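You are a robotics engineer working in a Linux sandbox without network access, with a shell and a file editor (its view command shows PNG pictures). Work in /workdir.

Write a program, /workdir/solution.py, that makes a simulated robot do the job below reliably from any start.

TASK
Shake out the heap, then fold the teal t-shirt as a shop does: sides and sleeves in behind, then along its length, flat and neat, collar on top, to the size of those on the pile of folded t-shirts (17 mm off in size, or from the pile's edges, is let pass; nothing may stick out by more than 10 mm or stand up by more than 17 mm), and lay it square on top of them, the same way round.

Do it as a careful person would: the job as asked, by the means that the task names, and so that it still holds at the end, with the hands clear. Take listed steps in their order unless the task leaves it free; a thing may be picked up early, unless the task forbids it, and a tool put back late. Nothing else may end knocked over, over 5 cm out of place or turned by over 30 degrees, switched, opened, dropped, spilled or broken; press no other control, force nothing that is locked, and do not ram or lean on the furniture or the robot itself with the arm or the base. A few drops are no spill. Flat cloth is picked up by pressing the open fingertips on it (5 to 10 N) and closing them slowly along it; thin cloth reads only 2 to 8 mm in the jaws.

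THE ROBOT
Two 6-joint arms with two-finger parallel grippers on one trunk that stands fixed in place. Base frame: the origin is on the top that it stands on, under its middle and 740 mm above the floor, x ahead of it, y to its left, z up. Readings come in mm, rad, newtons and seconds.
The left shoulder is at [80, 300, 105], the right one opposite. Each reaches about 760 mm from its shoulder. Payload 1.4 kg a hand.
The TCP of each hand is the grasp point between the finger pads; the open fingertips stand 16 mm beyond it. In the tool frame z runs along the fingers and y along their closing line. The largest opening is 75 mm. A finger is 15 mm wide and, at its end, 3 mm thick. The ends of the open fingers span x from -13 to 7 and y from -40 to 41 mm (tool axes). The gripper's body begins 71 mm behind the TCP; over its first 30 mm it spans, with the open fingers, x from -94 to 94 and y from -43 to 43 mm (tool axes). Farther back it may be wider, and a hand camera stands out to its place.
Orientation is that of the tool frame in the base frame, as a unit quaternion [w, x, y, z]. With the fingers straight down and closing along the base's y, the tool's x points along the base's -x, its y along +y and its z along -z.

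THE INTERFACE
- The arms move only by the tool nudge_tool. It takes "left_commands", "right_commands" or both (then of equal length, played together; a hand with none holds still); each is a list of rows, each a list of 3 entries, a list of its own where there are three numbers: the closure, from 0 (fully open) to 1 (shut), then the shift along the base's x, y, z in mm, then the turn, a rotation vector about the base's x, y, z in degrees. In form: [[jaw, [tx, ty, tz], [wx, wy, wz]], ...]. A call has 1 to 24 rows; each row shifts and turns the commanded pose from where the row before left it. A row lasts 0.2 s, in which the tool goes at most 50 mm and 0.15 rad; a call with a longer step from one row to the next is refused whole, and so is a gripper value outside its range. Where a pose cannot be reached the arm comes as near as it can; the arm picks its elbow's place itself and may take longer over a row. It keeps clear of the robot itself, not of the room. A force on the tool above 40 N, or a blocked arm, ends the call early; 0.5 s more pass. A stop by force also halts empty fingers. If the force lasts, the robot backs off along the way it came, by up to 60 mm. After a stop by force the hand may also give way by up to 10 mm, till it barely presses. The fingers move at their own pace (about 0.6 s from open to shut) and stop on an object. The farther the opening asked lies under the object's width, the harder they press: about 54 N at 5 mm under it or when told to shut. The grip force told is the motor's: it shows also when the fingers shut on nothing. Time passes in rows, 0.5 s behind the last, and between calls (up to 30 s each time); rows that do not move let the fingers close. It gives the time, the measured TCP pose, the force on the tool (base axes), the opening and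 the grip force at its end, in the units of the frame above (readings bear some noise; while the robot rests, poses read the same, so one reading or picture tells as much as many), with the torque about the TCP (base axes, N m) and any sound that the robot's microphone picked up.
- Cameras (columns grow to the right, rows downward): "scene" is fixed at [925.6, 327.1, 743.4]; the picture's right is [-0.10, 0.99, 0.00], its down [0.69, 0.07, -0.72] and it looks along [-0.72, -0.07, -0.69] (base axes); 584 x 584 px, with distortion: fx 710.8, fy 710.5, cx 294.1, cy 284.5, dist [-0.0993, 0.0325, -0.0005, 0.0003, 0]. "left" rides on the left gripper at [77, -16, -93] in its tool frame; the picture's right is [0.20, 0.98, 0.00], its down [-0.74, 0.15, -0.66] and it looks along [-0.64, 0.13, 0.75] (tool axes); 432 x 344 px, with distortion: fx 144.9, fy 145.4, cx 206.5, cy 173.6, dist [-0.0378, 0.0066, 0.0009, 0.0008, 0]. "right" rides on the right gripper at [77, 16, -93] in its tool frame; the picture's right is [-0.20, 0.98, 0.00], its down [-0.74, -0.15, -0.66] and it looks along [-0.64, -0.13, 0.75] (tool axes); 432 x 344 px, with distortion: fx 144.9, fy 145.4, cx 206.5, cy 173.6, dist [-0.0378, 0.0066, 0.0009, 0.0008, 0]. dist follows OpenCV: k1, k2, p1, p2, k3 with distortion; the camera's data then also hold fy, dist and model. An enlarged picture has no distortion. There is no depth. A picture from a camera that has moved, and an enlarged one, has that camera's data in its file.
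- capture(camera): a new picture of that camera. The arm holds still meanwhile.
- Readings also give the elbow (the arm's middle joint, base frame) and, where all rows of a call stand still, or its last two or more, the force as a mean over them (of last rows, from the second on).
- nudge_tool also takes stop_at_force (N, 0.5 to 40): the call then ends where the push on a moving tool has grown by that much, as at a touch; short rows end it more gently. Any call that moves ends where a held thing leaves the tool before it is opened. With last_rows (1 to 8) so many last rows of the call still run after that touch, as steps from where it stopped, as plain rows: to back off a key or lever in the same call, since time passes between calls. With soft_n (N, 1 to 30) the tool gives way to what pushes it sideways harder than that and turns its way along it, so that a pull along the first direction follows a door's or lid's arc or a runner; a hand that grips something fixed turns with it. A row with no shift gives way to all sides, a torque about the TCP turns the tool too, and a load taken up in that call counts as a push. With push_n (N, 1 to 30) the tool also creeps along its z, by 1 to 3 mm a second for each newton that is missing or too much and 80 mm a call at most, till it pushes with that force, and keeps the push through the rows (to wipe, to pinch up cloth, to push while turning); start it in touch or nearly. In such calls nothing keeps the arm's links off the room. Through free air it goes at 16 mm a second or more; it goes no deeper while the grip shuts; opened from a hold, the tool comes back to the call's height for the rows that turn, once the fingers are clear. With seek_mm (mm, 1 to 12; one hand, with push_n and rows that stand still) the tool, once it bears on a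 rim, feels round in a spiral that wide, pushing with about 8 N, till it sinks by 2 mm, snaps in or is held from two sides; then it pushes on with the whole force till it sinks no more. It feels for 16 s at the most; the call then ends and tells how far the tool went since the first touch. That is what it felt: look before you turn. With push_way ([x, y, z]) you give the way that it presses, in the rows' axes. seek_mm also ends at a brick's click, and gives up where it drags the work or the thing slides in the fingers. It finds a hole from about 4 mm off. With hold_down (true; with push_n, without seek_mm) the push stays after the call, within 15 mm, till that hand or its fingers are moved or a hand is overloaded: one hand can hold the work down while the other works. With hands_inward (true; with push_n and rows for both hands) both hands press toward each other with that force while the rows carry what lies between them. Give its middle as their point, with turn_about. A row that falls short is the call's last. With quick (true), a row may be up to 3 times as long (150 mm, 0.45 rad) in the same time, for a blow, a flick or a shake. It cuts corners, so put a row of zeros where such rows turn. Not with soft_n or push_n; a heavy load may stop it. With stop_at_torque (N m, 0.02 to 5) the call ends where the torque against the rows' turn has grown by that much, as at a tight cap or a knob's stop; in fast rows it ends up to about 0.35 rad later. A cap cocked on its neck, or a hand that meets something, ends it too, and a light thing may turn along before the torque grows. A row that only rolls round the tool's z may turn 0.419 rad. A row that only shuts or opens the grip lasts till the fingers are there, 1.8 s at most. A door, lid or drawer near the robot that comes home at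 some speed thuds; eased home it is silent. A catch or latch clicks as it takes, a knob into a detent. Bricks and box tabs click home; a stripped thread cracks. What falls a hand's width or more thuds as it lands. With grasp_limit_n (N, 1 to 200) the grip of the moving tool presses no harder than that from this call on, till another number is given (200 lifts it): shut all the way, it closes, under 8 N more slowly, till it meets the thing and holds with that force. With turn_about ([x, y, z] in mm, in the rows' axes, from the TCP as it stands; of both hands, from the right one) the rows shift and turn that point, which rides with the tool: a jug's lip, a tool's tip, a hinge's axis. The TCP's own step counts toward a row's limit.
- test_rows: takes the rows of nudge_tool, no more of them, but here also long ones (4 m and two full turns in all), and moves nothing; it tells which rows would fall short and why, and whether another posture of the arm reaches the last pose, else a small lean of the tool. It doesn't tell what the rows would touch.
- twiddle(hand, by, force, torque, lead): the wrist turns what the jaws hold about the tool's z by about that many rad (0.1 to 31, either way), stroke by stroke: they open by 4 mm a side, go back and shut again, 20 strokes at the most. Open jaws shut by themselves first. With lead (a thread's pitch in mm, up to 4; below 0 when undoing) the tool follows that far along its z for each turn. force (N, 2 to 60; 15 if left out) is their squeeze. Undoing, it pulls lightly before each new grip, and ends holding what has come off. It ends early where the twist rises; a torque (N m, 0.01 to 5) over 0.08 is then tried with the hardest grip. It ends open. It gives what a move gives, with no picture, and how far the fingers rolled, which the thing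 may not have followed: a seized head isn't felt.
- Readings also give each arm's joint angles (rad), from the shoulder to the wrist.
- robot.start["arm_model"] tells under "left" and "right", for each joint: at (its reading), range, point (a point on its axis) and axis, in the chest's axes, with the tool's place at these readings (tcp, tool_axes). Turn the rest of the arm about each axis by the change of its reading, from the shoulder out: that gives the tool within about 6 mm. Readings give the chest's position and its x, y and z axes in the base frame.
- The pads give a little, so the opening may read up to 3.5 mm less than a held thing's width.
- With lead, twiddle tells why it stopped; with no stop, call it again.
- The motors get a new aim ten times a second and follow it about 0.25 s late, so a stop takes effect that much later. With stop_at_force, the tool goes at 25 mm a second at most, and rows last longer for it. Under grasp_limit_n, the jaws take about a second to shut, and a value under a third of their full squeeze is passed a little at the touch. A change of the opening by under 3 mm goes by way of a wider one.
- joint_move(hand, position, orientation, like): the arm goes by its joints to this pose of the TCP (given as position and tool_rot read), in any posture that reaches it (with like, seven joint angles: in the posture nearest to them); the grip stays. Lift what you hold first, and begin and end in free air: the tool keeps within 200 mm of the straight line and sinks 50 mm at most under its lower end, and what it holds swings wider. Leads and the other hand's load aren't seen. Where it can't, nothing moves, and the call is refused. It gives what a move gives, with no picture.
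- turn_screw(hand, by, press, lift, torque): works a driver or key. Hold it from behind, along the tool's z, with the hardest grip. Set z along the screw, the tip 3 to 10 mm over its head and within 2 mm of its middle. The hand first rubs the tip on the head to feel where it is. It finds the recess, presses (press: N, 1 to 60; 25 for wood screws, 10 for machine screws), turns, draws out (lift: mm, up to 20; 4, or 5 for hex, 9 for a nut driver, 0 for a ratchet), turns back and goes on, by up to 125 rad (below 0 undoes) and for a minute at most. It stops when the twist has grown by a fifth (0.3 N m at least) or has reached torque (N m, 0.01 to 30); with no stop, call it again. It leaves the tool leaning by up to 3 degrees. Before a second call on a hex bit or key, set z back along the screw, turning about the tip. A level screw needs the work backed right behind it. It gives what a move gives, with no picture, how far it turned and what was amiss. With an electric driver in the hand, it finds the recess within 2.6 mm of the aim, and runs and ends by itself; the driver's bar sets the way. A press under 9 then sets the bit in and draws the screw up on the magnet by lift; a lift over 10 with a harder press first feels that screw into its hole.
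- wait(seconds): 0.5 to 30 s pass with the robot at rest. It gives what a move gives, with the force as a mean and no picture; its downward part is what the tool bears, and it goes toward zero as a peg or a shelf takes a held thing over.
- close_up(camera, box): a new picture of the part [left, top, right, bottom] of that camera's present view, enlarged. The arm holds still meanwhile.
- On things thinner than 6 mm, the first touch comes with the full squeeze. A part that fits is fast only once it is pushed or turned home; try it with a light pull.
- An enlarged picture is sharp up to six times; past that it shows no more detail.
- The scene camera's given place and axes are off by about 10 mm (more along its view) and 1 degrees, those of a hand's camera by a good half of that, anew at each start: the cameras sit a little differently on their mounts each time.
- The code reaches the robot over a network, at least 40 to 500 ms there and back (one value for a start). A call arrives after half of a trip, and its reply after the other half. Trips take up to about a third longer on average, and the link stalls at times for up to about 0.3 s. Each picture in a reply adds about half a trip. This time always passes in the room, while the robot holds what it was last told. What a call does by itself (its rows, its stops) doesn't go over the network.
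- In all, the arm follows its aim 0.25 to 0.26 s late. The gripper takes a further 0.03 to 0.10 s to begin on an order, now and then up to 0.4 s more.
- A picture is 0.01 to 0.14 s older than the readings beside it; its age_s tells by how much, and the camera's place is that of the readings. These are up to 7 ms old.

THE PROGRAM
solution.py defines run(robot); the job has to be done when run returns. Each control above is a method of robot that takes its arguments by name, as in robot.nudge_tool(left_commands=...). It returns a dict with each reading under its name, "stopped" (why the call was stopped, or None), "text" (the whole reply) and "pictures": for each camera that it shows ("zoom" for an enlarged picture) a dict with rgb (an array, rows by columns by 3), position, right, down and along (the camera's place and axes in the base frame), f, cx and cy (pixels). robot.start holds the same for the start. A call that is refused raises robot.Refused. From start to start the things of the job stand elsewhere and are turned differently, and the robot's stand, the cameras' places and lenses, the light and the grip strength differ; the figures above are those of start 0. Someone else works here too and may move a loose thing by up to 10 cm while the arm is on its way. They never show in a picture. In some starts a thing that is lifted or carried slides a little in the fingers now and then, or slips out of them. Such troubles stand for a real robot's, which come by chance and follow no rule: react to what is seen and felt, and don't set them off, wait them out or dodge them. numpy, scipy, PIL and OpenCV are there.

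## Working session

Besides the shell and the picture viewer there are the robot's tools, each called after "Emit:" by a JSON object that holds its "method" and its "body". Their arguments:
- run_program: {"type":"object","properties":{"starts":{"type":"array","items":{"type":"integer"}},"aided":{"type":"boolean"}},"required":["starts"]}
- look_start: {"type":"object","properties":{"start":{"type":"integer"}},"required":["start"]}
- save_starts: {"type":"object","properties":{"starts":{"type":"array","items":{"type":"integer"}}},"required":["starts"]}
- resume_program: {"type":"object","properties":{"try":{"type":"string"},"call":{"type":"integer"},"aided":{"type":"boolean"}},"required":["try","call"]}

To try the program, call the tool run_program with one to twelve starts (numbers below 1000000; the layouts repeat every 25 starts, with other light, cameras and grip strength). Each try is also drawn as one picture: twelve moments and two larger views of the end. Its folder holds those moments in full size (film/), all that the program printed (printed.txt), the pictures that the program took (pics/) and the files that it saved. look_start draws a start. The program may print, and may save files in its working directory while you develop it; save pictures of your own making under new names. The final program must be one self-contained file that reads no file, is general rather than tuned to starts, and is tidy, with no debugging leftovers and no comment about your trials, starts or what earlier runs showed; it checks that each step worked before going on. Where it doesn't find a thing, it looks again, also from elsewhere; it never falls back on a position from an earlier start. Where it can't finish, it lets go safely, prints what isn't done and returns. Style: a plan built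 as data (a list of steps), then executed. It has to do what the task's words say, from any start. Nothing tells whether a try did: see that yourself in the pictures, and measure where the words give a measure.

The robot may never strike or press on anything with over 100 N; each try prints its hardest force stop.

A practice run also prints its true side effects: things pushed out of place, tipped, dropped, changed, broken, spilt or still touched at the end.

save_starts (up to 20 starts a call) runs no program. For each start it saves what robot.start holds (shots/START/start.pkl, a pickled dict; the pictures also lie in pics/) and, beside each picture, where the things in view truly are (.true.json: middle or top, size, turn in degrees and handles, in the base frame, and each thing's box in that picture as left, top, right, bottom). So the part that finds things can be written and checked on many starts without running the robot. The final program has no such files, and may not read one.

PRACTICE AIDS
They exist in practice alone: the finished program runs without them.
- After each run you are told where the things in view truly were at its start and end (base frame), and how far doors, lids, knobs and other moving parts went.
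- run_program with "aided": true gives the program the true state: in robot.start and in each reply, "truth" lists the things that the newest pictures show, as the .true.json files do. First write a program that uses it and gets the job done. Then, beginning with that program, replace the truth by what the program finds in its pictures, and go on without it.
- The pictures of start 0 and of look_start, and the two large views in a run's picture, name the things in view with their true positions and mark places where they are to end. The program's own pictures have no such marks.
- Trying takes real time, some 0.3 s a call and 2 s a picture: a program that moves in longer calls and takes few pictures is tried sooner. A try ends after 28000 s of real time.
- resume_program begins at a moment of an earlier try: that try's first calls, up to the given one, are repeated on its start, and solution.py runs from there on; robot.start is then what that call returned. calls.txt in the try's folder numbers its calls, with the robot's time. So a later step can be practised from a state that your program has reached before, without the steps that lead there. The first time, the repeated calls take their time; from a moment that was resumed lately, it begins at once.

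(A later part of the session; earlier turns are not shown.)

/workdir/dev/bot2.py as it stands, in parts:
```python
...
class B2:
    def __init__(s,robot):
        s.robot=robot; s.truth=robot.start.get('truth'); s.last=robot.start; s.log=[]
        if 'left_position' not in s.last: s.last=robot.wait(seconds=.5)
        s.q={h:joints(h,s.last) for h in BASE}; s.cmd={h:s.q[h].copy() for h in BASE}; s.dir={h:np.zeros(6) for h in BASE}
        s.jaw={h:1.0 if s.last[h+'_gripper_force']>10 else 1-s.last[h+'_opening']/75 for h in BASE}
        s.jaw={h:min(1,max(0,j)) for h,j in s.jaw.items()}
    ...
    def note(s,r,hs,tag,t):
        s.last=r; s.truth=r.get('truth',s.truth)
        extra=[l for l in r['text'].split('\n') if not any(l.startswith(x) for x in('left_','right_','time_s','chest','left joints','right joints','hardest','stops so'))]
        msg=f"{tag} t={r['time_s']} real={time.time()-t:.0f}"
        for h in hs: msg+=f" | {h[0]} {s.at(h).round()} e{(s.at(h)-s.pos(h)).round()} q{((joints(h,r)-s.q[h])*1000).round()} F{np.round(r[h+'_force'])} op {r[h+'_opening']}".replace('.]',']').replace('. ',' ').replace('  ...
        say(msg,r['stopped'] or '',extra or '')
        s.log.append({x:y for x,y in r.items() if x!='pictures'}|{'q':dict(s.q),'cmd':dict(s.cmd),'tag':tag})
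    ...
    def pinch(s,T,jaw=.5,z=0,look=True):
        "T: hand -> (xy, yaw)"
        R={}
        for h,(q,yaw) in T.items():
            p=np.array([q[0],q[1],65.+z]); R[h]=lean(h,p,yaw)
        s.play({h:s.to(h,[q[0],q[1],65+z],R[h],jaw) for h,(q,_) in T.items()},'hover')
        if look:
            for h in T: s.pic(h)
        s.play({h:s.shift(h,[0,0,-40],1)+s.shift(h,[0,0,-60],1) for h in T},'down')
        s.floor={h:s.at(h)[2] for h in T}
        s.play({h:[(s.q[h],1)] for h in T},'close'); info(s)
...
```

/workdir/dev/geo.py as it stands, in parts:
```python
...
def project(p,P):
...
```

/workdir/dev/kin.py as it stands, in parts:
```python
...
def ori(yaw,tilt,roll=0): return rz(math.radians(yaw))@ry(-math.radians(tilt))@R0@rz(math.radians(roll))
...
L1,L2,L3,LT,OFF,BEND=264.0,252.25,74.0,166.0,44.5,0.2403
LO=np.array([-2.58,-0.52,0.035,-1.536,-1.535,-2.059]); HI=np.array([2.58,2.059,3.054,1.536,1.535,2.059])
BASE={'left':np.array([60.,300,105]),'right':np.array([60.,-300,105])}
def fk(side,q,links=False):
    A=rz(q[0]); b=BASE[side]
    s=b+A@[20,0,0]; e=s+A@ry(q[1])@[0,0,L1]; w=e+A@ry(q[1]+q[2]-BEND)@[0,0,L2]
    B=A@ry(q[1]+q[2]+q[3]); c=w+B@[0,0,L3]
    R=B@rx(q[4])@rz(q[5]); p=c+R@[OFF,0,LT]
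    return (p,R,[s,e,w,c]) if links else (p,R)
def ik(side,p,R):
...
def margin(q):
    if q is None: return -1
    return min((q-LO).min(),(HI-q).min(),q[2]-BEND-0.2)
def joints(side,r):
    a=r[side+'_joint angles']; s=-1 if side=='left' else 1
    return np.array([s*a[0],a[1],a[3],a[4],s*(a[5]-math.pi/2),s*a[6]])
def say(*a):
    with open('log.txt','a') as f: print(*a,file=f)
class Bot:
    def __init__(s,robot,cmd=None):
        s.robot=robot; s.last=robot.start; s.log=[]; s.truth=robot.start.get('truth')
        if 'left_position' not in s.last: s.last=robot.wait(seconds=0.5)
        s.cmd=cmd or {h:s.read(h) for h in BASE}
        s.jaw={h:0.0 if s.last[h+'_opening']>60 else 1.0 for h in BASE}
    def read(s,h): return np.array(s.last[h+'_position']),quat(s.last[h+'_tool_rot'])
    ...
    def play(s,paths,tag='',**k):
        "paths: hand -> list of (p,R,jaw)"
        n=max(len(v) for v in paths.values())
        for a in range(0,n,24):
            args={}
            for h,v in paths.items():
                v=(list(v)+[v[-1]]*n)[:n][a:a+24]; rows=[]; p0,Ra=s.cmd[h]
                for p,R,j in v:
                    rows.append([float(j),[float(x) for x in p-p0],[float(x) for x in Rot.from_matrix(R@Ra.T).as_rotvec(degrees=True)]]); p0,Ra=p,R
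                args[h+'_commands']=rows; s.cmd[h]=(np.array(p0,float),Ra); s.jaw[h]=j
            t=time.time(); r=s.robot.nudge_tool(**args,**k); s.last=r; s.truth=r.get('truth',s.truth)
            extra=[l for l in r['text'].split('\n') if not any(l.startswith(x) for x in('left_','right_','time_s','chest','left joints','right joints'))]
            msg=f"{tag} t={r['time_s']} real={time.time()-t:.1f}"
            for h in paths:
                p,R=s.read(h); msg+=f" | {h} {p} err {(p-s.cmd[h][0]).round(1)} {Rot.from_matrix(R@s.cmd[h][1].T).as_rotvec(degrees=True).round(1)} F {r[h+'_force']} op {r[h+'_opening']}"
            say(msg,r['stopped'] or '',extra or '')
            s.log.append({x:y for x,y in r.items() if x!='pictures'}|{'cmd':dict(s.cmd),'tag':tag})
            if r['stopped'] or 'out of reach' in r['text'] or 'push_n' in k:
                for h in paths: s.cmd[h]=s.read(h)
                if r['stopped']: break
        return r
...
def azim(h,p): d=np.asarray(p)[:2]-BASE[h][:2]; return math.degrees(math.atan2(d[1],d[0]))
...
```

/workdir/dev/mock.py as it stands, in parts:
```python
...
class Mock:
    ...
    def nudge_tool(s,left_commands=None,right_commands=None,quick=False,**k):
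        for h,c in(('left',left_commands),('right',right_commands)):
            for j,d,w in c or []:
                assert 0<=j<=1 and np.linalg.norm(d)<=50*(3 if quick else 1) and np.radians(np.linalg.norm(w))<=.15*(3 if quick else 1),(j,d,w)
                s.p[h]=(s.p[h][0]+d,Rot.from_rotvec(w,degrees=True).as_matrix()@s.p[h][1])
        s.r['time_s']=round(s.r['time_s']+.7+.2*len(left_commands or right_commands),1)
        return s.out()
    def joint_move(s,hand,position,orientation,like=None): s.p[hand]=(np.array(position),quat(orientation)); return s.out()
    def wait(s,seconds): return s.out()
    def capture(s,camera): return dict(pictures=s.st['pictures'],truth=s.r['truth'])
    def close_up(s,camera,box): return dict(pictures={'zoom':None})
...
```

```bash
cd /workdir; cat dev/geo.py dev/see.py dev/mont.py dev/manh.py dev/mock.py; cat shots/8/pics/*scene.true.json | head -80
```

```text
import numpy as np,cv2,json,pickle
def project(p,P):
    P=np.asarray(P,float)-np.asarray(p['position'])
    z=P@np.asarray(p['along']); zz=np.maximum(z,1e-3)
    x=P@np.asarray(p['right'])/zz; y=P@np.asarray(p['down'])/zz
    d=p.get('dist')
    r2=x*x+y*y
    ok=(z>1)&(r2<(6 if p['f']<300 else 1))
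    if d is not None:
        k1,k2,p1,p2,k3=d
        g=1+k1*r2+k2*r2*r2+k3*r2**3
        x,y=x*g+2*p1*x*y+p2*(r2+2*x*x),y*g+p1*(r2+2*y*y)+2*p2*x*y
    u=p['f']*x+p['cx']; v=p.get('fy',p['f'])*y+p['cy']
    return np.stack([np.where(ok,u,-1e4),np.where(ok,v,-1e4)],-1)
def top(p,x0=-300,x1=900,y0=-700,y1=800,s=2.0,z=0,grid=True):
    xs=np.arange(x1,x0,-s); ys=np.arange(y1,y0,-s)
    X,Y=np.meshgrid(xs,ys,indexing='ij')
    uv=project(p,np.stack([X,Y,np.full_like(X,z)],-1)).astype(np.float32)
    im=cv2.remap(np.ascontiguousarray(p['rgb'][...,::-1]),uv[...,0],uv[...,1],cv2.INTER_LINEAR)
    if grid:
        for x in range(int(np.ceil(x0/100))*100,x1+1,100):
            r=int((x1-x)/s); cv2.line(im,(0,r),(im.shape[1],r),(255,255,255) if x==0 else (90,90,90),1); cv2.putText(im,str(x),(2,r-2),0,0.4,(0,255,255),1)
        for y in range(int(np.ceil(y0/100))*100,y1+1,100):
            c=int((y1-y)/s); cv2.line(im,(c,0),(c,im.shape[0]),(255,255,255) if y==0 else (90,90,90),1); cv2.putText(im,str(y),(c+2,12),0,0.4,(0,255,255),1)
    return im
def loadpic(path):
    p=json.load(open(path[:-4]+'.json')); p['rgb']=cv2.imread(path)[...,::-1].copy()
    for k in('position','right','down','along'): p[k]=np.array(p[k])
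    return p
import sys,glob; sys.path.insert(0,'/workdir/dev')
from mont import *
import os
run=sys.argv[1]
d=sorted(glob.glob('/workdir/runs/%s*'%run))[-1] if run!='last' else sorted(glob.glob('/workdir/runs/*'))[-1]
pat=sys.argv[2] if len(sys.argv)>2 else '*'
cols=int(sys.argv[3]) if len(sys.argv)>3 else 3
H=int(sys.argv[4]) if len(sys.argv)>4 else 450
fs=[f for p in pat.split(',') for f in sorted(glob.glob(d+'/pics/'+p+'.png')+glob.glob(d+'/'+p+'.png')+glob.glob(d+'/'+p+'.jpg')) if '/000_' not in f and 'film.png' not in f]
if len(sys.argv)>5:
    a,b=sys.argv[5].split(':'); fs=fs[int(a) if a else None:int(b) if b else None]
ims=[]
for f in fs:
    im=cv2.imread(f); k=H/max(im.shape[:2]); im=cv2.resize(im,None,fx=k,fy=k,interpolation=cv2.INTER_AREA if k<1 else cv2.INTER_CUBIC); ims.append(im)
h=max(i.shape[0] for i in ims); w=max(i.shape[1] for i in ims)
ims=[cv2.copyMakeBorder(i,0,h-i.shape[0],0,w-i.shape[1],0) for i in ims]
cv2.imwrite('/workdir/dev/m1.png',mont(ims,cols,None,[os.path.basename(f)[:-4] for f in fs])); print(d,len(fs))
import cv2,numpy as np,sys
def mont(ims,cols,size=None,labels=None):
    out=[]
    for i,im in enumerate(ims):
        if isinstance(im,str): im=cv2.imread(im)
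        if im.ndim==2: im=cv2.cvtColor(im,cv2.COLOR_GRAY2BGR)
        if size: im=cv2.resize(im,size,interpolation=cv2.INTER_AREA)
        im=im.copy()
        if labels: cv2.putText(im,str(labels[i]),(5,20),0,0.6,(0,255,255),2)
        out.append(im)
    while len(out)%cols: out.append(np.zeros_like(out[0]))
    return np.vstack([np.hstack(out[i:i+cols]) for i in range(0,len(out),cols)])
import sys,glob; sys.path.insert(0,'/workdir/dev')
from kin import *; from geo import *
from scipy.optimize import least_squares
np.set_printoptions(linewidth=200,suppress=True)
def rays(p,uv):
    K=np.array([[p['f'],0,p['cx']],[0,p.get('fy',p['f']),p['cy']],[0,0,1.]])
    d=np.array(p.get('dist',[0,0,0,0,0]),float)
    xy=cv2.undistortPointsIter(np.asarray(uv,float).reshape(-1,1,2),K,d,None,None,(3,20,1e-6)).reshape(-1,2)
    v=xy[:,:1]*p['right']+xy[:,1:]*p['down']+p['along']; return v/np.linalg.norm(v,axis=1,keepdims=True)
def segs(p):
    g=cv2.cvtColor(p['rgb'],cv2.COLOR_RGB2GRAY)
    s=cv2.createLineSegmentDetector(0,0.8,0.6,1.0).detect(g)[0].reshape(-1,4)
    l=np.hypot(s[:,0]-s[:,2],s[:,1]-s[:,3]); s=s[l>14]; l=l[l>14]
    hsv=cv2.cvtColor(cv2.GaussianBlur(p['rgb'],(5,5),0),cv2.COLOR_RGB2HSV)
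    col=cv2.erode(cv2.morphologyEx((hsv[...,1]>55).astype(np.uint8),cv2.MORPH_CLOSE,np.ones((5,5))),np.ones((5,5)))
    mid=((s[:,:2]+s[:,2:])/2).astype(int); k=col[mid[:,1].clip(0,g.shape[0]-1),mid[:,0].clip(0,g.shape[1]-1)]==0
    if p['f']<200: k&=~((mid[:,1]>150)&(np.abs(mid[:,0]-205)<np.minimum(125,50+(mid[:,1]-150))))
    s=s[k]; l=l[k]
    a,b=rays(p,s[:,:2]),rays(p,s[:,2:]); n=np.cross(a,b); w=np.linalg.norm(n,axis=1)
    return n/w[:,None],l,s
def fitrot(p,yaw):
    n,l,s=segs(p); D=rz(np.radians(yaw)); w=np.zeros(3)
    for sig in(.08,.05,.03,.02,.012,.008):
        for _ in range(4):
            m=n@Rot.from_rotvec(w).as_matrix().T; e=m@D; k=np.abs(e).argmin(1); r=e[np.arange(len(n)),k]
            Jm=np.cross(m,D.T[k]); wt=np.minimum(l,80)/(1+(r/sig)**2)**2
            H=(Jm.T*wt)@Jm; dw=-np.linalg.solve(H+np.eye(3),(Jm.T*wt)@r); w=(Rot.from_rotvec(dw)*Rot.from_rotvec(w)).as_rotvec()
    return w,np.linalg.eigvalsh(H)
def turned(p,w):
    R=Rot.from_rotvec(w).as_matrix(); return dict(p,right=R@p['right'],down=R@p['down'],along=R@p['along'])
if __name__=='__main__':
  for d in sys.argv[1:]:
    for f in sorted(glob.glob(f'runs/{d}*/pics/*.png')):
        if 'zoom' in f or ('scene' in f and '000' not in f): continue
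        p=loadpic(f); w,H=fitrot(p,0 if 'start24' in f else 45)
        C=np.array([p['right'],p['down'],p['along']])
        print(f[5:-4].replace('pics/',''),p['position'].round(),'world',np.degrees(w).round(1),'cam',np.degrees(C@w).round(1),H.round())
import sys,os,glob,runpy; sys.path.insert(0,'/workdir/dev')
from bot2 import *
class Mock:
    class Refused(Exception): pass
    def __init__(s,last):
        s.st=pickle.load(open('/workdir/shots/8/start.pkl','rb')); s.r=dict(last); s.r['pictures']=s.st['pictures']; s.start=s.r
        s.p={h:fk(h,joints(h,last)) for h in BASE}
    def out(s):
        r=dict(s.r,text='',stopped=None)
        for h in BASE:
            p,R=s.p[h]; q=ik(h,p,R); assert margin(q)>-.2,(h,p); p=p.copy(); p[2]=max(p[2],18); q2=ik(h,p,R); q=q if q2 is None else q2
            r[h+'_position']=list(p); r[h+'_tool_rot']=wxyz(R); r[h+'_joint angles']=like(h,q); r[h+'_opening']=3.
        return r
    def nudge_tool(s,left_commands=None,right_commands=None,quick=False,**k):
        for h,c in(('left',left_commands),('right',right_commands)):
            for j,d,w in c or []:
                assert 0<=j<=1 and np.linalg.norm(d)<=50*(3 if quick else 1) and np.radians(np.linalg.norm(w))<=.15*(3 if quick else 1),(j,d,w)
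                s.p[h]=(s.p[h][0]+d,Rot.from_rotvec(w,degrees=True).as_matrix()@s.p[h][1])
        s.r['time_s']=round(s.r['time_s']+.7+.2*len(left_commands or right_commands),1)
        return s.out()
    def joint_move(s,hand,position,orientation,like=None): s.p[hand]=(np.array(position),quat(orientation)); return s.out()
    def wait(s,seconds): return s.out()
    def capture(s,camera): return dict(pictures=s.st['pictures'],truth=s.r['truth'])
    def close_up(s,camera,box): return dict(pictures={'zoom':None})
d=sorted(glob.glob('/workdir/runs/'+sys.argv[1]+'*'))[0]
import ast,re
if os.path.exists(d+'/log.pkl'): last=pickle.load(open(d+'/log.pkl','rb'))['log'][-1]
os.makedirs('/tmp/mock_start8',exist_ok=True); os.chdir('/tmp/mock_start8'); open('log.txt','w')
runpy.run_path('/workdir/solution.py')['run'](Mock(last)); print('mock ok'); os.system('cut -c1-60 log.txt | tail -n '+(sys.argv[2] if len(sys.argv)>2 else '1'))
{"time_s": 0.0, "things": [{"name": "teal t-shirt", "centre": [490.0, 146.0, 32.0], "corners": [[528.0, 45.0, 2.0], [510.0, 266.0, 4.0], [454.0, 253.0, 4.0], [440.0, 29.0, 8.0]], "top_z": 111.0, "own_corners": [[430.0, 198.0, 1.0], [488.0, 154.0, 1.0], [455.0, 42.0, 1.0], [505.0, 239.0, 1.0]], "lies_open": 0.2, "neck": [533.0, 71.0, 5.0], "box": [137, 366, 281, 460]}, {"name": "folded orange t-shirt", "centre": [278.0, -161.0, 31.0], "size": [189.0, 229.0, 21.0], "yaw": 44.0, "tilt": 0, "foot_top_z": [21.0, 42.0], "box": [-7, 278, 129, 367]}, {"name": "folded blue t-shirt", "centre": [270.0, -155.0, 10.0], "size": [189.0, 229.0, 21.0], "yaw": 42.0, "tilt": 0, "foot_top_z": [-2.0, 22.0], "box": [10, 289, 131, 373]}, {"name": "lid", "centre": [212.0, 622.0, 126.0], "size": [115.0, 115.0, 27.0], "yaw": 45.0, "tilt": 0, "foot_top_z": [112.0, 140.0], "box": [454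, 245, 520, 288]}, {"name": "pickle crock", "centre": [212.0, 622.0, 61.0], "size": [111.0, 111.0, 122.0], "yaw": 45.0, "tilt": 0, "foot_top_z": [0.0, 122.0], "box": [447, 269, 515, 340]}, {"name": "stone mortar", "centre": [99.0, 523.0, 45.0], "size": [130.0, 127.0, 90.0], "yaw": 45.0, "tilt": 0, "foot_top_z": [0.0, 90.0], "box": [391, 230, 457, 296]}]}
```

View /workdir/start0/pics/000_scene.png

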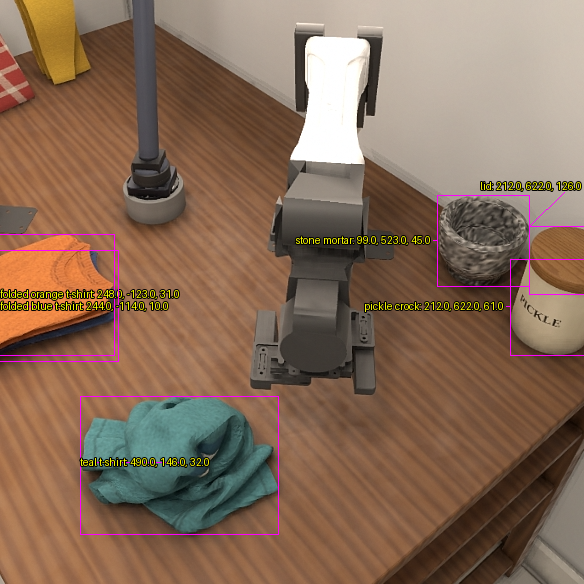

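```bash
cd /workdir; ls runs/013_start8 runs/013_start8/pics runs/014_start8; cat runs/014_start8/log.txt; cat runs/013_start8/log.txt | cut -c1-250; python dev/see.py 013 '*' 3 500 -3:
```

```text
runs/013_start8:
calls.txt
film
film.png
log.pkl
log.txt
pics
printed.txt
solution.py

runs/013_start8/pics:
103_scene.json
103_scene.png
106_scene.json
106_scene.png
111_left.json
111_left.png
112_zoom.json
112_zoom.png
113_scene.json
113_scene.png
114_zoom.json
114_zoom.png

runs/014_start8:
calls.txt
film
film.png
log.pkl
log.txt
pics
printed.txt
solution.py
jump t=176.9 real=2 | l [572 349 112] e[-3 4 -8] q[ 11 -1 31 -7 -3 -51] F[-2 0 -1] op 37.6  
jump t=178.7 real=3 | r [560 99 109] e[-18 14 -11] q[29 -4 28 14 -5 37] F[-5 -3 -2] op 37.1  
hover t=180.1 real=2 | l [578 354 68] e[ 3 10 3] q[ 12 -3 -4 -11 -7 37] F[-3 -0 -1] op 37.6 | r [574 96 60] e[-4 11 -5] q[ 12 20 -18 -6 -7 38] F[-4 -4 -2] op 37.1  
down t=182.2 real=5 | l [568 353 24] e[-7 8 19] q[ 12 -18 -40 78 -7 37] F[-5 -0 -2] op 37.6 | r [575 99 30] e[-3 14 25] q[ 15 -2 -77 57 -9 44] F[-4 -3 -1] op 37.1 stopped in row 2 (left hand): the force on the tool passed its limit at 40 N (the readings are from after the stop); the commanded pose is now the measured one ['stopped in row 2 (left hand): the force on the tool passed its limit at 40 N (the readings are from after the stop); the commanded pose is now the measured one']
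out t=162.4 real=15 | l [586 350 430] e[ -4 -7 -10] q[-11 -40 83 -11 -5 -33] F[1 0 1] op 4.6 | r [601 66 421] e[ 11 6 -19] q[ 4 147 -250 158 20 -22] F[-1 0 -0] op 3.0  
    [[589.0, 354.0, 428.0], [610.0, 74.0, 404.0], [637.0, 96.0, 72.0], [608.0, 403.0, 129.0]] [636.0, 269.0, 33.0] 0.16 455.0
lay t=167.5 real=31 | l [209 353 23] e[-6 -4 1] q[ -4 -13 7 25 18 31] F[ 2 -1 0] op 4.6 | r [218 71 26] e[ 3 11 4] q[ 3 29 -61 26 -4 40] F[0 2 2] op 3.1  
    [[204.0, 352.0, 13.0], [223.0, 62.0, 9.0], [546.0, 51.0, 1.0], [514.0, 376.0, 1.0]] [603.0, 223.0, 8.0] 0.9 32.0
open t=169.0 real=8 | l [214 356 22] e[-1 -1 -0] q[ 1 -16 11 -3 12 40] F[ 2 1 -0] op 37.4 | r [217 70 26] e[ 2 10 4] q[ 7 22 -52 26 2 49] F[2 2 3] op 37.0  
up t=170.5 real=7 | l [218 356 103] e[ 3 -1 1] q[ 6 -15 -1 -10 11 -25] F[-0 -1 -2] op 37.4 | r [220 64 104] e[5 4 2] q[ 2 20 -44 15 10 -22] F[ 0 -0 -1] op 37.2  
    [[205.0, 358.0, 2.0], [219.0, 60.0, 2.0], [546.0, 51.0, 1.0], [514.0, 376.0, 1.0]] [603.0, 223.0, 8.0] 0.89 32.0
jump t=172.2 real=2 | r [ 341 -359 359] e[-4 -1 6] q[ -2 -16 -6 4 5 -3] F[1 0 2] op 37.2  
jump t=173.9 real=2 | l [346 168 438] e[-2 -1 5] q[ -6 -4 -10 -11 -2 49] F[-2 0 -2] op 37.4  
{'name': 'teal t-shirt', 'centre': [432.0, 222.0, 6.0], 'corners': [[580.0, 37.0, 13.0], [567.0, 404.0, 16.0], [202.0, 356.0, 13.0], [221.0, 57.0, 13.0]], 'top_z': 32.0, 'own_corners': [[205.0, 358.0, 2.0], [219.0, 60.0, 2.0], [546.0, 51.0, 1.0], [51
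/workdir/runs/013_start8 3
```

View /workdir/dev/m1.png

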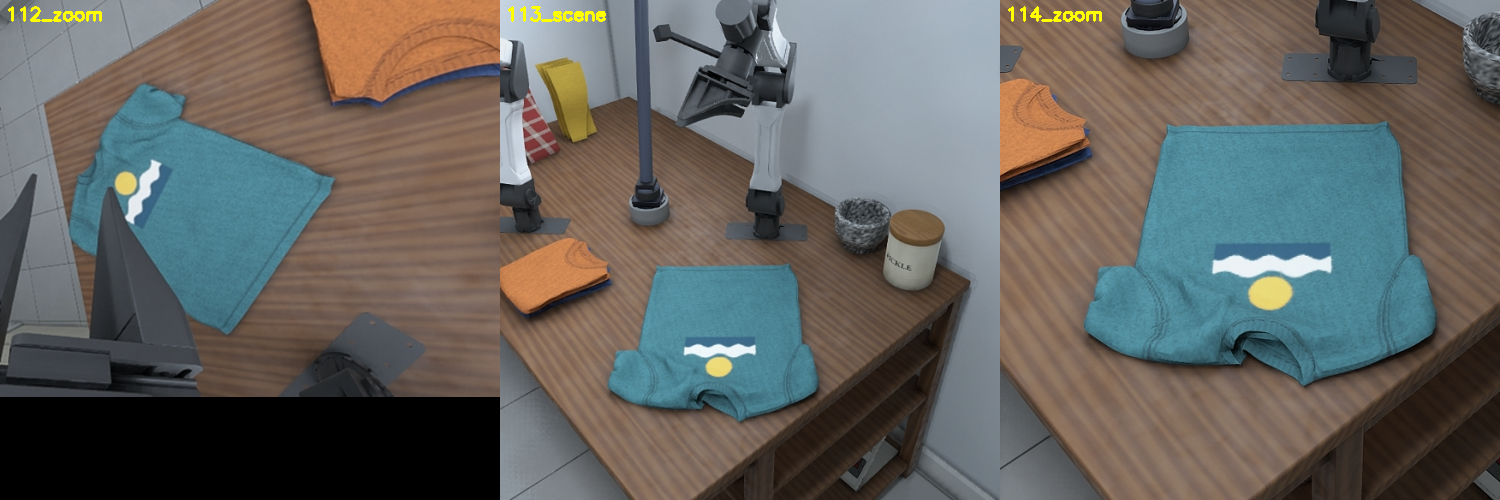

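```bash
cd /workdir; cat > dev/bot3.py <<'EOF'
from kin import *
from geo import project
np.set_printoptions(linewidth=220,suppress=True)
DEAD=np.array([.008,.012,.017,.018,.012,.02]); SAG=np.array([0,-.002,.005,0,0,0])
HANDS=('left','right')
def wxyz(R): x,y,z,w=Rot.from_matrix(R).as_quat(); return [float(w),float(x),float(y),float(z)]
def like(h,q): s=-1 if h=='left' else 1; return [float(v) for v in(s*q[0],q[1],0,q[2],q[3],s*q[4]+math.pi/2,s*q[5])]
def wrap(a,m=360): return (a+m/2)%m-m/2
def lean(h,p,yaw=None,m=0.09):
    "joints for the least outward lean that reaches p; yaw = heading of the hand"
    az=azim(h,p); roll=0 if yaw is None else np.clip(wrap(az-yaw),-108,108)
    for t in np.arange(0,170,1.):
        q=ik(h,p,ori(az,t,roll))
        if margin(q)>m: return q
    raise ValueError(f'{h} cannot reach {p}')
def level(h,p,yaw=None,m=0.07,top=45):
    "heading and tilt with a level closing line, heading as near as can be to yaw (mod 180)"
    az=azim(h,p); d=0 if yaw is None else wrap(yaw-az,180)
    for k in np.arange(1,-.01,-.1):
        for t in range(0,46,2):
            R=ori(az+d*k,t)
            if all(margin(ik(h,[p[0],p[1],z],R))>m for z in(p[2],p[2]+top)): return az+d*k,t
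    raise ValueError(f'{h} cannot pinch at {p}')
class Stop(Exception): pass
class B3:
    def __init__(s,robot):
        s.robot=robot; s.truth=robot.start.get('truth'); s.last=robot.start; s.log=[]
        if 'left_position' not in s.last: s.last=robot.wait(seconds=.5)
        s.q={h:joints(h,s.last) for h in BASE}; s.cmd={h:s.q[h].copy() for h in BASE}; s.dir={h:np.zeros(6) for h in BASE}
        s.jaw={h:1.0 if s.last[h+'_gripper_force']>10 else min(1,max(0,1-s.last[h+'_opening']/75)) for h in BASE}
        s.yaw={h:None for h in BASE}
    def teal(s): return next((t for t in s.truth or [] if 'teal' in t['name']),None)
    def pose(s,h): return fk(h,s.q[h])
    def pos(s,h): return fk(h,s.q[h])[0]
    def at(s,h): return np.array(s.last[h+'_position'])
    def note(s,r,hs,tag,t):
        s.last=r; s.truth=r.get('truth',s.truth)
        extra=[l for l in r['text'].split('\n') if not any(l.startswith(x) for x in('left_','right_','time_s','chest','left joints','right joints','hardest','stops so','stopped'))]
        f=lambda v:','.join(str(int(round(x))) for x in v)
        msg=f"{tag} t={r['time_s']} r{time.time()-t:.0f}"
        for h in hs: msg+=f" | {h[0]} {f(s.at(h))} e {f(s.at(h)-s.pos(h))} F {f(r[h+'_force'])} op {r[h+'_opening']}"
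        say(msg,r['stopped'] or '',extra or '')
        s.log.append({x:y for x,y in r.items() if x!='pictures'}|{'q':dict(s.q),'cmd':dict(s.cmd),'tag':tag})
    def jump(s,h,q):
        q=np.array(q,float); s.dir[h]=np.zeros(6); p,R=fk(h,q); t=time.time()
        r=s.robot.joint_move(hand=h,position=[float(v) for v in p],orientation=wxyz(R),like=like(h,q)); s.q[h]=q; s.cmd[h]=q; s.note(r,[h],'jump',t)
    def play(s,paths,tag='',**k):
        "paths: hand -> list of joints, or of (joints, jaw)"
        n=max(len(v) for v in paths.values()); C={h:[] for h in paths}; lim=(145,.44) if k.get('quick') else (49,.148)
        prev={h:s.cmd[h] for h in paths}; was={h:joints(h,s.last) for h in paths}
        for i in range(n):
            nxt={}
            for h,v in paths.items():
                q=v[min(i,len(v)-1)]
                if isinstance(q,tuple): q,s.jaw[h]=q
                if q is not s.q[h]: s.dir[h]=np.clip(s.dir[h]+(q-was[h])/.006,-1,1)
                s.q[h]=was[h]=q
                nxt[h]=np.clip(q+DEAD*s.dir[h]-SAG,LO+.01,HI-.01)
            m=1
            def fits(h):
                P=[fk(h,prev[h]+(nxt[h]-prev[h])*u/m) for u in range(m+1)]
                return all(np.linalg.norm(a[0]-b[0])<lim[0] and Rot.from_matrix(b[1]@a[1].T).magnitude()<lim[1] for a,b in zip(P,P[1:]))
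            while not all(fits(h) for h in paths): m+=1
            for h in paths: C[h]+=[(prev[h]+(nxt[h]-prev[h])*(u+1)/m,s.jaw[h]) for u in range(m)]
            prev=nxt
        n=len(next(iter(C.values())))
        for a in range(0,n,24):
            args={}
            for h,v in C.items():
                rows=[]; p0,Ra=fk(h,s.cmd[h])
                for c,j in v[a:a+24]:
                    p,R=fk(h,c); rows.append([float(j),[float(x) for x in p-p0],[float(x) for x in Rot.from_matrix(R@Ra.T).as_rotvec(degrees=True)]]); p0,Ra=p,R; s.cmd[h]=c
                args[h+'_commands']=rows
            t=time.time(); r=s.robot.nudge_tool(**args,**k); s.note(r,paths,tag,t)
            if r['stopped'] or 'out of reach' in r['text'] or 'commanded pose is now' in r['text']:
                for h in paths: s.q[h]=joints(h,r); s.cmd[h]=s.q[h].copy(); s.dir[h]=np.zeros(6)
                s.save(); raise Stop(r['stopped'])
        return r
    def carry(s,P,tag='carry',step=30,yaw=None,n=None,**k):
        "P: hand -> waypoints (same count); hands stay in step; yaw: hand -> heading at the end"
        W={h:np.array([s.pos(h)]+list(v),float) for h,v in P.items()}
        d=np.r_[0,np.cumsum(np.max([np.linalg.norm(np.diff(w,axis=0),axis=1) for w in W.values()],0)+1e-6)]
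        n=n or math.ceil(d[-1]/step); t=np.linspace(0,d[-1],n+1)[1:]; paths={}
        for h,w in W.items():
            pts=np.stack([np.interp(t,d,w[:,i]) for i in range(3)],1)
            y0=s.yaw[h] if s.yaw[h] is not None else azim(h,w[0]); y1=(yaw or {}).get(h,y0); s.yaw[h]=y1
            paths[h]=[lean(h,p,y0+(y1-y0)*u/d[-1]) for p,u in zip(pts,t)]
        return s.play(paths,tag,**k)
    def pic(s,c):
        r=s.robot.capture(camera=c); s.truth=r.get('truth',s.truth); return r['pictures'][c]
    def save(s): pickle.dump({'log':s.log},open('log.pkl','wb'))
    def pinch(s,T,jaw=.5,z=0,look=False,deep=8):
        "T: hand -> (xy, yaw)"
        R={}; at=lambda h,zz:ik(h,[*T[h][0][:2],z+zz],R[h])
        for h,(q,yaw) in T.items():
            s.yaw[h],t=level(h,[q[0],q[1],z+deep],yaw,top=55); R[h]=ori(s.yaw[h],t); say('  level',h,round(s.yaw[h]),t)
        s.play({h:[(at(h,63),jaw)] for h in T},'hover')
        if look:
            for h in T: s.pic(h)
        s.play({h:[at(h,zz) for zz in np.r_[50,38,np.linspace(30,deep,5)]] for h in T},'down')
        s.floor={h:s.at(h)[2] for h in T}
        s.play({h:[(s.q[h],1)] for h in T},'close')
        return all(s.last[h+'_opening']>1 for h in T)
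    def drop(s,hs,jaw=.6,d=None):
        s.play({h:[(s.q[h],jaw)] for h in hs},'open')
        s.carry({h:[s.pos(h)+(d[h] if d else [0,0,0]),s.pos(h)+(d[h] if d else 0)+[0,0,80]] for h in hs},'up')
    def above(s,T,z=130):
        for h,(q,yaw) in T.items():
            y,t=level(h,[q[0],q[1],8],yaw,top=55); s.yaw[h]=y; s.jump(h,lean(h,[q[0],q[1],z],y))
    def clear(s):
        s.jump('right',[-0.2,-0.2,1.2,1.3,0,0]); s.jump('left',[0.9,-0.15,1.0,1.44,0,0]); s.yaw={h:None for h in BASE}
def look(b,P=None):
    P=P or [[x,y,0] for x in(150,620) for y in(-40,480)]
    d=b.scene; uv=project(d,np.array(P,float)); lo=uv.min(0); hi=uv.max(0); H,W=d['rgb'].shape[:2]
    r=b.robot.close_up(camera='scene',box=[int(max(0,lo[0])),int(max(0,lo[1])),int(min(W,hi[0])),int(min(H,hi[1]))]); b.truth=r.get('truth',b.truth); info(b)
def info(b): t=b.teal(); say('   ',str([t['own_corners'],t['neck'],t['corners']]).replace('.0','').replace(' ',''),t['lies_open'],t['top_z'])
EOF
cat > solution.py <<'EOF'
import sys,os; sys.path.insert(0,'/workdir/dev')
from bot3 import *
def run(robot):
    b=B3(robot); b.scene=pickle.load(open('/workdir/shots/8/start.pkl','rb'))['pictures']['scene']
    T={'left':([572,88],None),'right':([232,70],None)}
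    b.above(T)
    if not b.pinch(T): return b.save()
    b.carry({'left':[[560,200,200],[420,380,400],[330,430,410]],'right':[[235,130,200],[300,20,400],[330,50,410]]},'lift',yaw={'left':20,'right':50}); look(b)
    b.carry({'left':[[215,430,380],[215,430,330],[480,430,75],[535,430,25]],'right':[[215,45,380],[215,45,330],[480,45,75],[535,45,25]]},'lay'); look(b)
    b.drop(HANDS); b.clear(); look(b); b.save()
EOF
sed -i 's/from bot2 import/from bot3 import/' dev/mock.py
python - <<'EOF'
import re
s=open('/workdir/dev/mock.py').read()
s=s.replace("return dict(pictures={'zoom':None})","return dict(pictures={'zoom':None},truth=s.r['truth'])")
open('/workdir/dev/mock.py','w').write(s)
EOF
python dev/mock.py 013 20
```

```text
Traceback (most recent call last):
  File "/workdir/dev/mock.py", line 29, in <module>
    runpy.run_path('/workdir/solution.py')['run'](Mock(last)); print('mock ok'); os.system('cut -c1-60 log.txt | tail -n '+(sys.argv[2] if len(sys.argv)>2 else '1'))
    ~~~~~~~~~~~~~~~~~~~~~~~~~~~~~~~~~~~~~~~~~~~~~^^^^^^^^^^^^
  File "/workdir/solution.py", line 9, in run
    b.carry({'left':[[215,430,380],[215,430,330],[480,430,75],[535,430,25]],'right':[[215,45,380],[215,45,330],[480,45,75],[535,45,25]]},'lay'); look(b)
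    ~~~~~~~^^^^^^^^^^^^^^^^^^^^^^^^^^^^^^^^^^^^^^^^^^^^^^^^^^^^^^^^^^^^^^^^^^^^^^^^^^^^^^^^^^^^^^^^^^^^^^^^^^^^^^^^^^^^^^^^^^^^^^^^^^^^^^^^^^^^
  File "/workdir/dev/bot3.py", line 87, in carry
    paths[h]=[lean(h,p,y0+(y1-y0)*u/d[-1]) for p,u in zip(pts,t)]
              ~~~~^^^^^^^^^^^^^^^^^^^^^^^^
  File "/workdir/dev/bot3.py", line 15, in lean
    raise ValueError(f'{h} cannot reach {p}')
ValueError: left cannot reach [217.47853492 430.         380.64657433]
```

```bash
cd /workdir; python - <<'EOF'
import sys; sys.path.insert(0,'dev')
import kin; from kin import *
st=pickle.load(open('shots/8/start.pkl','rb')); print([j['range'] for j in st['arm_model']['left']['joints']] if 'joints' in st['arm_model']['left'] else st['arm_model']['left'])
kin.LO[1]=-1.6
for z in (20,60,150,250,300,350,400,450):
    row=[]
    for r in (100,130,160,200,250,300,350):
        p=[60+r,300,z]; o='   --   '
        for t in range(-20,170):
            q=ik('left',p,ori(0,max(t,0)))
            if margin(q)>.09: o=f'{max(t,0):3d}/{q[1]:5.2f}'; break
        row.append(o)
    print(z,*row)
EOF
```

```text
{'at': [0.00942, 0.43197, 0.0, 1.32977, 1.38457, 1.5598, 0.01361], 'range': [[-2.58309, 3.01942], [-1.53589, 2.05949], [0.0, 0.0], [0.03491, 3.05433], [-1.53589, 1.53589], [0.03491, 3.10669], [-2.05949, 2.05949]], 'point': [[60.0, 300.0, -40.9], [80.0, 299.8, 0.0], [80.0, 299.8, 0.0], [190.5, 298.7, 239.8], [442.4, 296.4, 252.2], [481.6, 296.0, 178.0], [441.9, 296.0, 142.9]], 'axis': [[0.0, 0.0, -1.0], [0.0095, 1.0, 0.0], [0.0, 0.0, 0.0], [0.0095, 1.0, 0.0], [0.0095, 1.0, 0.0], [0.9999, -0.0095, -0.0047], [0.0048, 0.011, 0.9999]], 'slides': [False, False, False, False, False, False, False], 'tcp': [397.3, 294.4, 12.1], 'tool_axes': [[-1.0, -0.0041, 0.0048], [-0.0042, 0.9999, -0.011], [-0.0048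, -0.011, -0.9999]]}
20   0/-0.44   0/-0.30   0/-0.17   0/-0.01   0/ 0.17   0/ 0.35   0/ 0.53
60   0/-0.49   0/-0.36   0/-0.23   0/-0.07   0/ 0.12   0/ 0.30   0/ 0.49
150  14/-0.71   5/-0.45   1/-0.27   0/-0.10   0/ 0.09   1/ 0.27   5/ 0.41
250  45/-0.97  37/-0.76  31/-0.58  26/-0.38  23/-0.16  22/ 0.04  24/ 0.20
300    --     47/-0.78  42/-0.63  38/-0.45  34/-0.23  33/-0.04  33/ 0.16
350    --     56/-0.75  52/-0.63  48/-0.47  44/-0.26  43/-0.07  43/ 0.12
400    --       --     61/-0.60  57/-0.44  54/-0.26  52/-0.06  53/ 0.11
450 162/-1.50 146/-1.49  69/-0.52  66/-0.39  63/-0.21  62/-0.03  64/ 0.09
```

```bash
cd /workdir; sed -i 's/LO=np.array(\[-2.58,-0.52/LO=np.array([-2.58,-0.75/' dev/kin.py; python dev/mock.py 013 20
```

```text
jump t=173.9 r0 | l 572,88,130 e 0,0,0 F -2,0,-2 op 3.0  [''
jump t=173.9 r0 | r 232,70,130 e 0,0,0 F 0,0,2 op 3.0  ['']
  level left -22 26
  level right 65 0
hover t=175.0 r0 | l 575,87,61 e 3,-1,-2 F -2,0,-2 op 3.0 | 
down t=177.1 r0 | l 574,87,18 e 2,-1,10 F -2,0,-2 op 3.0 | r
close t=178.0 r0 | l 574,87,18 e 2,-1,10 F -2,0,-2 op 3.0 | 
lift t=182.9 r0 | l 322,432,406 e -8,2,-4 F -2,0,-2 op 3.0 |
    [[[205,358,2],[219,60,2],[546,51,1],[514,376,1]],[603,22
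lay t=188.0 r0 | l 544,425,24 e 9,-5,-1 F -2,0,-2 op 3.0 | r
    [[[205,358,2],[219,60,2],[546,51,1],[514,376,1]],[603,22
open t=188.9 r0 | l 544,425,24 e 9,-5,-1 F -2,0,-2 op 3.0 | 
up t=190.2 r0 | l 533,434,115 e -2,4,10 F -2,0,-2 op 3.0 | r
jump t=190.2 r0 | r 345,-358,354 e 0,0,0 F 0,0,2 op 3.0  [''
jump t=190.2 r0 | l 232,516,381 e 0,0,0 F -2,0,-2 op 3.0  ['
    [[[205,358,2],[219,60,2],[546,51,1],[514,376,1]],[603,22
mock ok
```

Emit:
{"method": "resume_program", "body": {"try": "013_start8", "call": 87, "aided": true}}

```text
start 8: the program crashed; ended at 177 s after 2 calls; force stops 0; side effects: none; picture: runs/015_start8/film.png
truly, at the start (base frame, mm): teal t-shirt middle [490.0, 146.0, 32.0], its own corners (two of the hem, then the upper outer ends) [[430.0, 198.0, 1.0], [488.0, 154.0, 1.0], [455.0, 42.0, 1.0], [505.0, 239.0, 1.0]], the middle of its top edge [533.0, 71.0, 5.0], 20% lying open; folded orange t-shirt middle [278.0, -161.0, 31.0], turned 44.0 degrees; folded blue t-shirt middle [270.0, -155.0, 10.0], turned 42.0 degrees; lid middle [212.0, 622.0, 126.0], turned 45.0 degrees; pickle crock middle [212.0, 622.0, 61.0], turned 45.0 degrees; stone mortar middle [99.0, 523.0, 45.0], turned 45.0 degrees
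truly, at the end (base frame, mm): teal t-shirt middle [432.0, 222.0, 6.0], its own corners (two of the hem, then the upper outer ends) [[205.0, 358.0, 2.0], [219.0, 60.0, 2.0], [546.0, 51.0, 1.0], [514.0, 376.0, 1.0]], the middle of its top edge [603.0, 223.0, 8.0], 89% lying open; folded orange t-shirt middle [278.0, -161.0, 31.0], turned 44.0 degrees; folded blue t-shirt middle [270.0, -155.0, 10.0], turned 42.0 degrees
Traceback (most recent call last):
  File "solution.py", line 6, in run
    b.above(T)
    ~~~~~~~^^^
  File "/workdir/dev/bot3.py", line 109, in above
    y,t=level(h,[q[0],q[1],8],yaw,top=55); s.yaw[h]=y; s.jump(h,lean(h,[q[0],q[1],z],y))
                                                       ~~~~~~^^^^^^^^^^^^^^^^^^^^^^^^^^^
  File "/workdir/dev/bot3.py", line 46, in jump
    r=s.robot.joint_move(hand=h,position=[float(v) for v in p],orientation=wxyz(R),like=like(h,q)); s.q[h]=q; s.cmd[h]=q; s.note(r,[h],'jump',t)
Refused: it found no way there; nothing moved
```

```bash
cd /workdir; cat runs/015_start8/log.txt; tail -5 runs/015_start8/calls.txt | cut -c1-300; python - <<'EOF'
import sys; sys.path.insert(0,'dev')
from bot3 import *
for h,p in (('left',[572,88,130]),('right',[232,70,130])):
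    y,t=level(h,[p[0],p[1],8],None,top=55); q=lean(h,p,y); print(q.round(2),np.array(fk(h,q,True)[2]).round())
EOF
```

```text
jump t=176.9 r2 | l 557,88,119 e -15,0,-11 F -4,2,-2 op 37.6  
84 174.1 s capture
85 174.5 s close_up
86 174.8 s capture
87 175.2 s close_up
88 176.9 s joint_move
[-0.39  0.87  0.62  1.08 -0.    0.  ] [[ 78. 292. 105.]
 [265. 215. 276.]
 [486. 124. 356.]
 [523. 108. 293.]]
[1.14 0.64 0.95 1.43 0.   0.  ] [[  68. -282.  105.]
 [ 135. -139.  317.]
 [ 238.   84.  374.]
 [ 242.   92.  300.]]
```

```bash
cd /workdir; cat > solution.py <<'EOF'
import sys,os; sys.path.insert(0,'/workdir/dev')
from bot3 import *
def run(robot):
    b=B3(robot); rng=np.random.default_rng(int(os.getcwd().split('start')[-1])); out=[]
    def pts(h,q):
        p,R,L=fk(h,q,True); L=L+[p]; return np.concatenate([np.linspace(a,c,8) for a,c in zip(L,L[1:])])
    while len(out)<260:
        Q={}
        try:
            for h in HANDS:
                p=[rng.uniform(120,620),rng.uniform(-330,400),rng.choice([20,60,150,300,400])]; Q[h]=lean(h,p,azim(h,p)+rng.uniform(-100,100))
        except ValueError: continue
        d=np.linalg.norm(pts('left',Q['left'])[:,None]-pts('right',Q['right'])[None],axis=2).min()
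        if not 70<d<230: continue
        args={}
        for h in HANDS:
            P=[fk(h,b.q[h]+(Q[h]-b.q[h])*u) for u in np.linspace(0,1,9)]
            args[h+'_commands']=[[0.5,[float(v) for v in c[0]-a[0]],[float(v) for v in Rot.from_matrix(c[1]@a[1].T).as_rotvec(degrees=True)]] for a,c in zip(P,P[1:])]
        try: r=robot.test_rows(**args); t=r['text']
        except robot.Refused as e: t='REFUSED '+str(e)
        out.append((Q,d,t))
    pickle.dump((b.q,out),open('tests.pkl','wb'))
EOF
```

```text
(no output)
```

Emit:
{"method": "run_program", "body": {"starts": [8,12], "aided": true}}

```text
start 8: the program ran to its end; ended at 64 s after 260 calls; force stops 0; side effects: none; picture: runs/016_start8/film.png
truly, at the start (base frame, mm): teal t-shirt middle [490.0, 146.0, 32.0], its own corners (two of the hem, then the upper outer ends) [[430.0, 198.0, 1.0], [488.0, 154.0, 1.0], [455.0, 42.0, 1.0], [505.0, 239.0, 1.0]], the middle of its top edge [533.0, 71.0, 5.0], 20% lying open; folded orange t-shirt middle [278.0, -161.0, 31.0], turned 44.0 degrees; folded blue t-shirt middle [270.0, -155.0, 10.0], turned 42.0 degrees; lid middle [212.0, 622.0, 126.0], turned 45.0 degrees; pickle crock middle [212.0, 622.0, 61.0], turned 45.0 degrees; stone mortar middle [99.0, 523.0, 45.0], turned 45.0 degrees
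truly, at the end (base frame, mm): teal t-shirt middle [490.0, 146.0, 32.0], its own corners (two of the hem, then the upper outer ends) [[430.0, 198.0, 1.0], [488.0, 154.0, 1.0], [455.0, 42.0, 1.0], [505.0, 239.0, 1.0]], the middle of its top edge [533.0, 71.0, 5.0], 20% lying open; folded orange t-shirt middle [278.0, -161.0, 31.0], turned 44.0 degrees; folded blue t-shirt middle [270.0, -155.0, 10.0], turned 42.0 degrees; lid middle [212.0, 622.0, 126.0], turned 45.0 degrees; pickle crock middle [212.0, 622.0, 61.0], turned 45.0 degrees; stone mortar middle [99.0, 523.0, 45.0], turned 45.0 degrees

start 12: the program ran to its end; ended at 88 s after 260 calls; force stops 0; side effects: none; picture: runs/016_start12/film.png
truly, at the start (base frame, mm): teal t-shirt middle [490.0, 146.0, 32.0], its own corners (two of the hem, then the upper outer ends) [[430.0, 198.0, 1.0], [488.0, 154.0, 1.0], [455.0, 42.0, 1.0], [505.0, 239.0, 1.0]], the middle of its top edge [533.0, 71.0, 5.0], 20% lying open; folded orange t-shirt middle [208.0, -90.0, 31.0], turned 48.0 degrees; folded blue t-shirt middle [195.0, -86.0, 10.0], turned 46.0 degrees; lid middle [212.0, 622.0, 126.0], turned 45.0 degrees; pickle crock middle [212.0, 622.0, 61.0], turned 45.0 degrees; stone mortar middle [99.0, 523.0, 45.0], turned 45.0 degrees
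truly, at the end (base frame, mm): teal t-shirt middle [490.0, 146.0, 32.0], its own corners (two of the hem, then the upper outer ends) [[430.0, 198.0, 1.0], [488.0, 154.0, 1.0], [455.0, 42.0, 1.0], [505.0, 239.0, 1.0]], the middle of its top edge [533.0, 71.0, 5.0], 20% lying open; folded orange t-shirt middle [208.0, -90.0, 31.0], turned 48.0 degrees; folded blue t-shirt middle [195.0, -86.0, 10.0], turned 46.0 degrees; lid middle [212.0, 622.0, 126.0], turned 45.0 degrees; pickle crock middle [212.0, 622.0, 61.0], turned 45.0 degrees; stone mortar middle [99.0, 523.0, 45.0], turned 45.0 degrees
```

```bash
cd /workdir; python - <<'EOF'
import pickle,collections,re,json,glob
out=[]
for s in (8,12): out+=pickle.load(open(f'runs/016_start{s}/tests.pkl','rb'))[1]
c=collections.Counter(re.sub(r'[-\d.]+','#',t)[:330] for _,_,t in out)
for k,v in c.most_common(7): print(v,k.replace('\n',' / '))
for s in range(25):
    T={}
    for f in glob.glob(f'shots/{s}/pics/*.true.json'):
        for t in json.load(open(f))['things']: T[t['name']]=t
    t=T.get('teal t-shirt'); o=T.get('folded orange t-shirt')
    print(s,t and t['own_corners'][0],o and (o['centre'][:2],o['yaw']),end=' ; ')
EOF
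```

```text
268 every row is in reach
65 left hand would fall short: row # (row #: the arm would meet the other arm; short by # mm and # rad; another posture of the arm reaches the last pose) / right hand would fall short: row # (row #: the arm would meet the other arm; short by # mm and # rad; another posture of the arm reaches the last pose)
25 left hand would fall short: row #, # (row #: the arm would meet the other arm; short by # mm and # rad; another posture of the arm reaches the last pose) / right hand would fall short: row #, # (row #: the arm would meet the other arm; short by # mm and # rad; another posture of the arm reaches the last pose)
15 left hand would fall short: row # (row #: the arm would meet the other arm; short by # mm and # rad; another posture of the arm reaches the last pose)
14 left hand would fall short: row #, # (row #: the arm would meet the other arm; short by # mm and # rad; another posture of the arm reaches the last pose) / right hand would fall short: row # (row #: the arm would meet the other arm; short by # mm and # rad; another posture of the arm reaches the last pose)
10 left hand would fall short: row # (row #: the arm would meet the other arm; short by # mm and # rad; another posture of the arm reaches the last pose) / right hand would fall short: row # (row #: the arm would meet the other arm; short by # mm and # rad; no clear posture reaches the last pose from here; it does with the tool turne
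9 left hand would fall short: row # (row #: the arm would meet the other arm; short by # mm and # rad; no clear posture reaches the last pose from here) / right hand would fall short: row # (row #: the arm would meet the other arm; short by # mm and # rad; another posture of the arm reaches the last pose)
0 [430.0, 198.0, 1.0] ([248.0, -123.0], 37.0) ; 1 [531.0, 84.0, 1.0] ([254.0, -185.0], 35.0) ; 2 [430.0, 198.0, 1.0] ([259.0, -157.0], 23.0) ; 3 [430.0, 198.0, 1.0] ([255.0, -192.0], 42.0) ; 4 [430.0, 198.0, 1.0] ([257.0, -171.0], 60.0) ; 5 [430.0, 198.0, 1.0] ([270.0, -171.0], 56.0) ; 6 [430.0, 198.0, 1.0] ([267.0, -187.0], 50.0) ; 7 [531.0, 84.0, 1.0] ([211.0, -103.0], 57.0) ; 8 [430.0, 198.0, 1.0] ([278.0, -161.0], 44.0) ; 9 [430.0, 198.0, 1.0] ([204.0, -88.0], 55.0) ; 10 [430.0, 198.0, 1.0] ([256.0, -133.0], 53.0) ; 11 [531.0, 84.0, 1.0] ([262.0, -156.0], 39.0) ; 12 [430.0, 198.0, 1.0] ([208.0, -90.0], 48.0) ; 13 [531.0, 84.0, 1.0] ([253.0, -120.0], 73.0) ; 14 [430.0, 198.0, 1.0] ([250.0, -169.0], 60.0) ; 15 [430.0, 198.0, 1.0] ([222.0, -110.0], 21.0) ; 16 [430.0, 198.0, 1.0] ([219.0, -107.0], 38.0) ; 17 [430.0, 198.0, 1.0] ([242.0, -122.0], 15.0) ; 18 [430.0, 198.0, 1.0] ([226.0, -106.0], 45.0) ; 19 [430.0, 198.0, 1.0] ([258.0, -188.0], 56.0) ; 20 [531.0, 84.0, 1.0] ([255.0, -186.0], 45.0) ; 21 [531.0, 84.0, 1.0] ([211.0, -88.0], 47.0) ; 22 [430.0, 198.0, 1.0] ([245.0, -135.0], 32.0) ; 23 [531.0, 84.0, 1.0] ([251.0, -115.0], 77.0) ; 24 [84.0, -135.0, 1.0] ([244.0, 195.0], -83.0) ; 
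```

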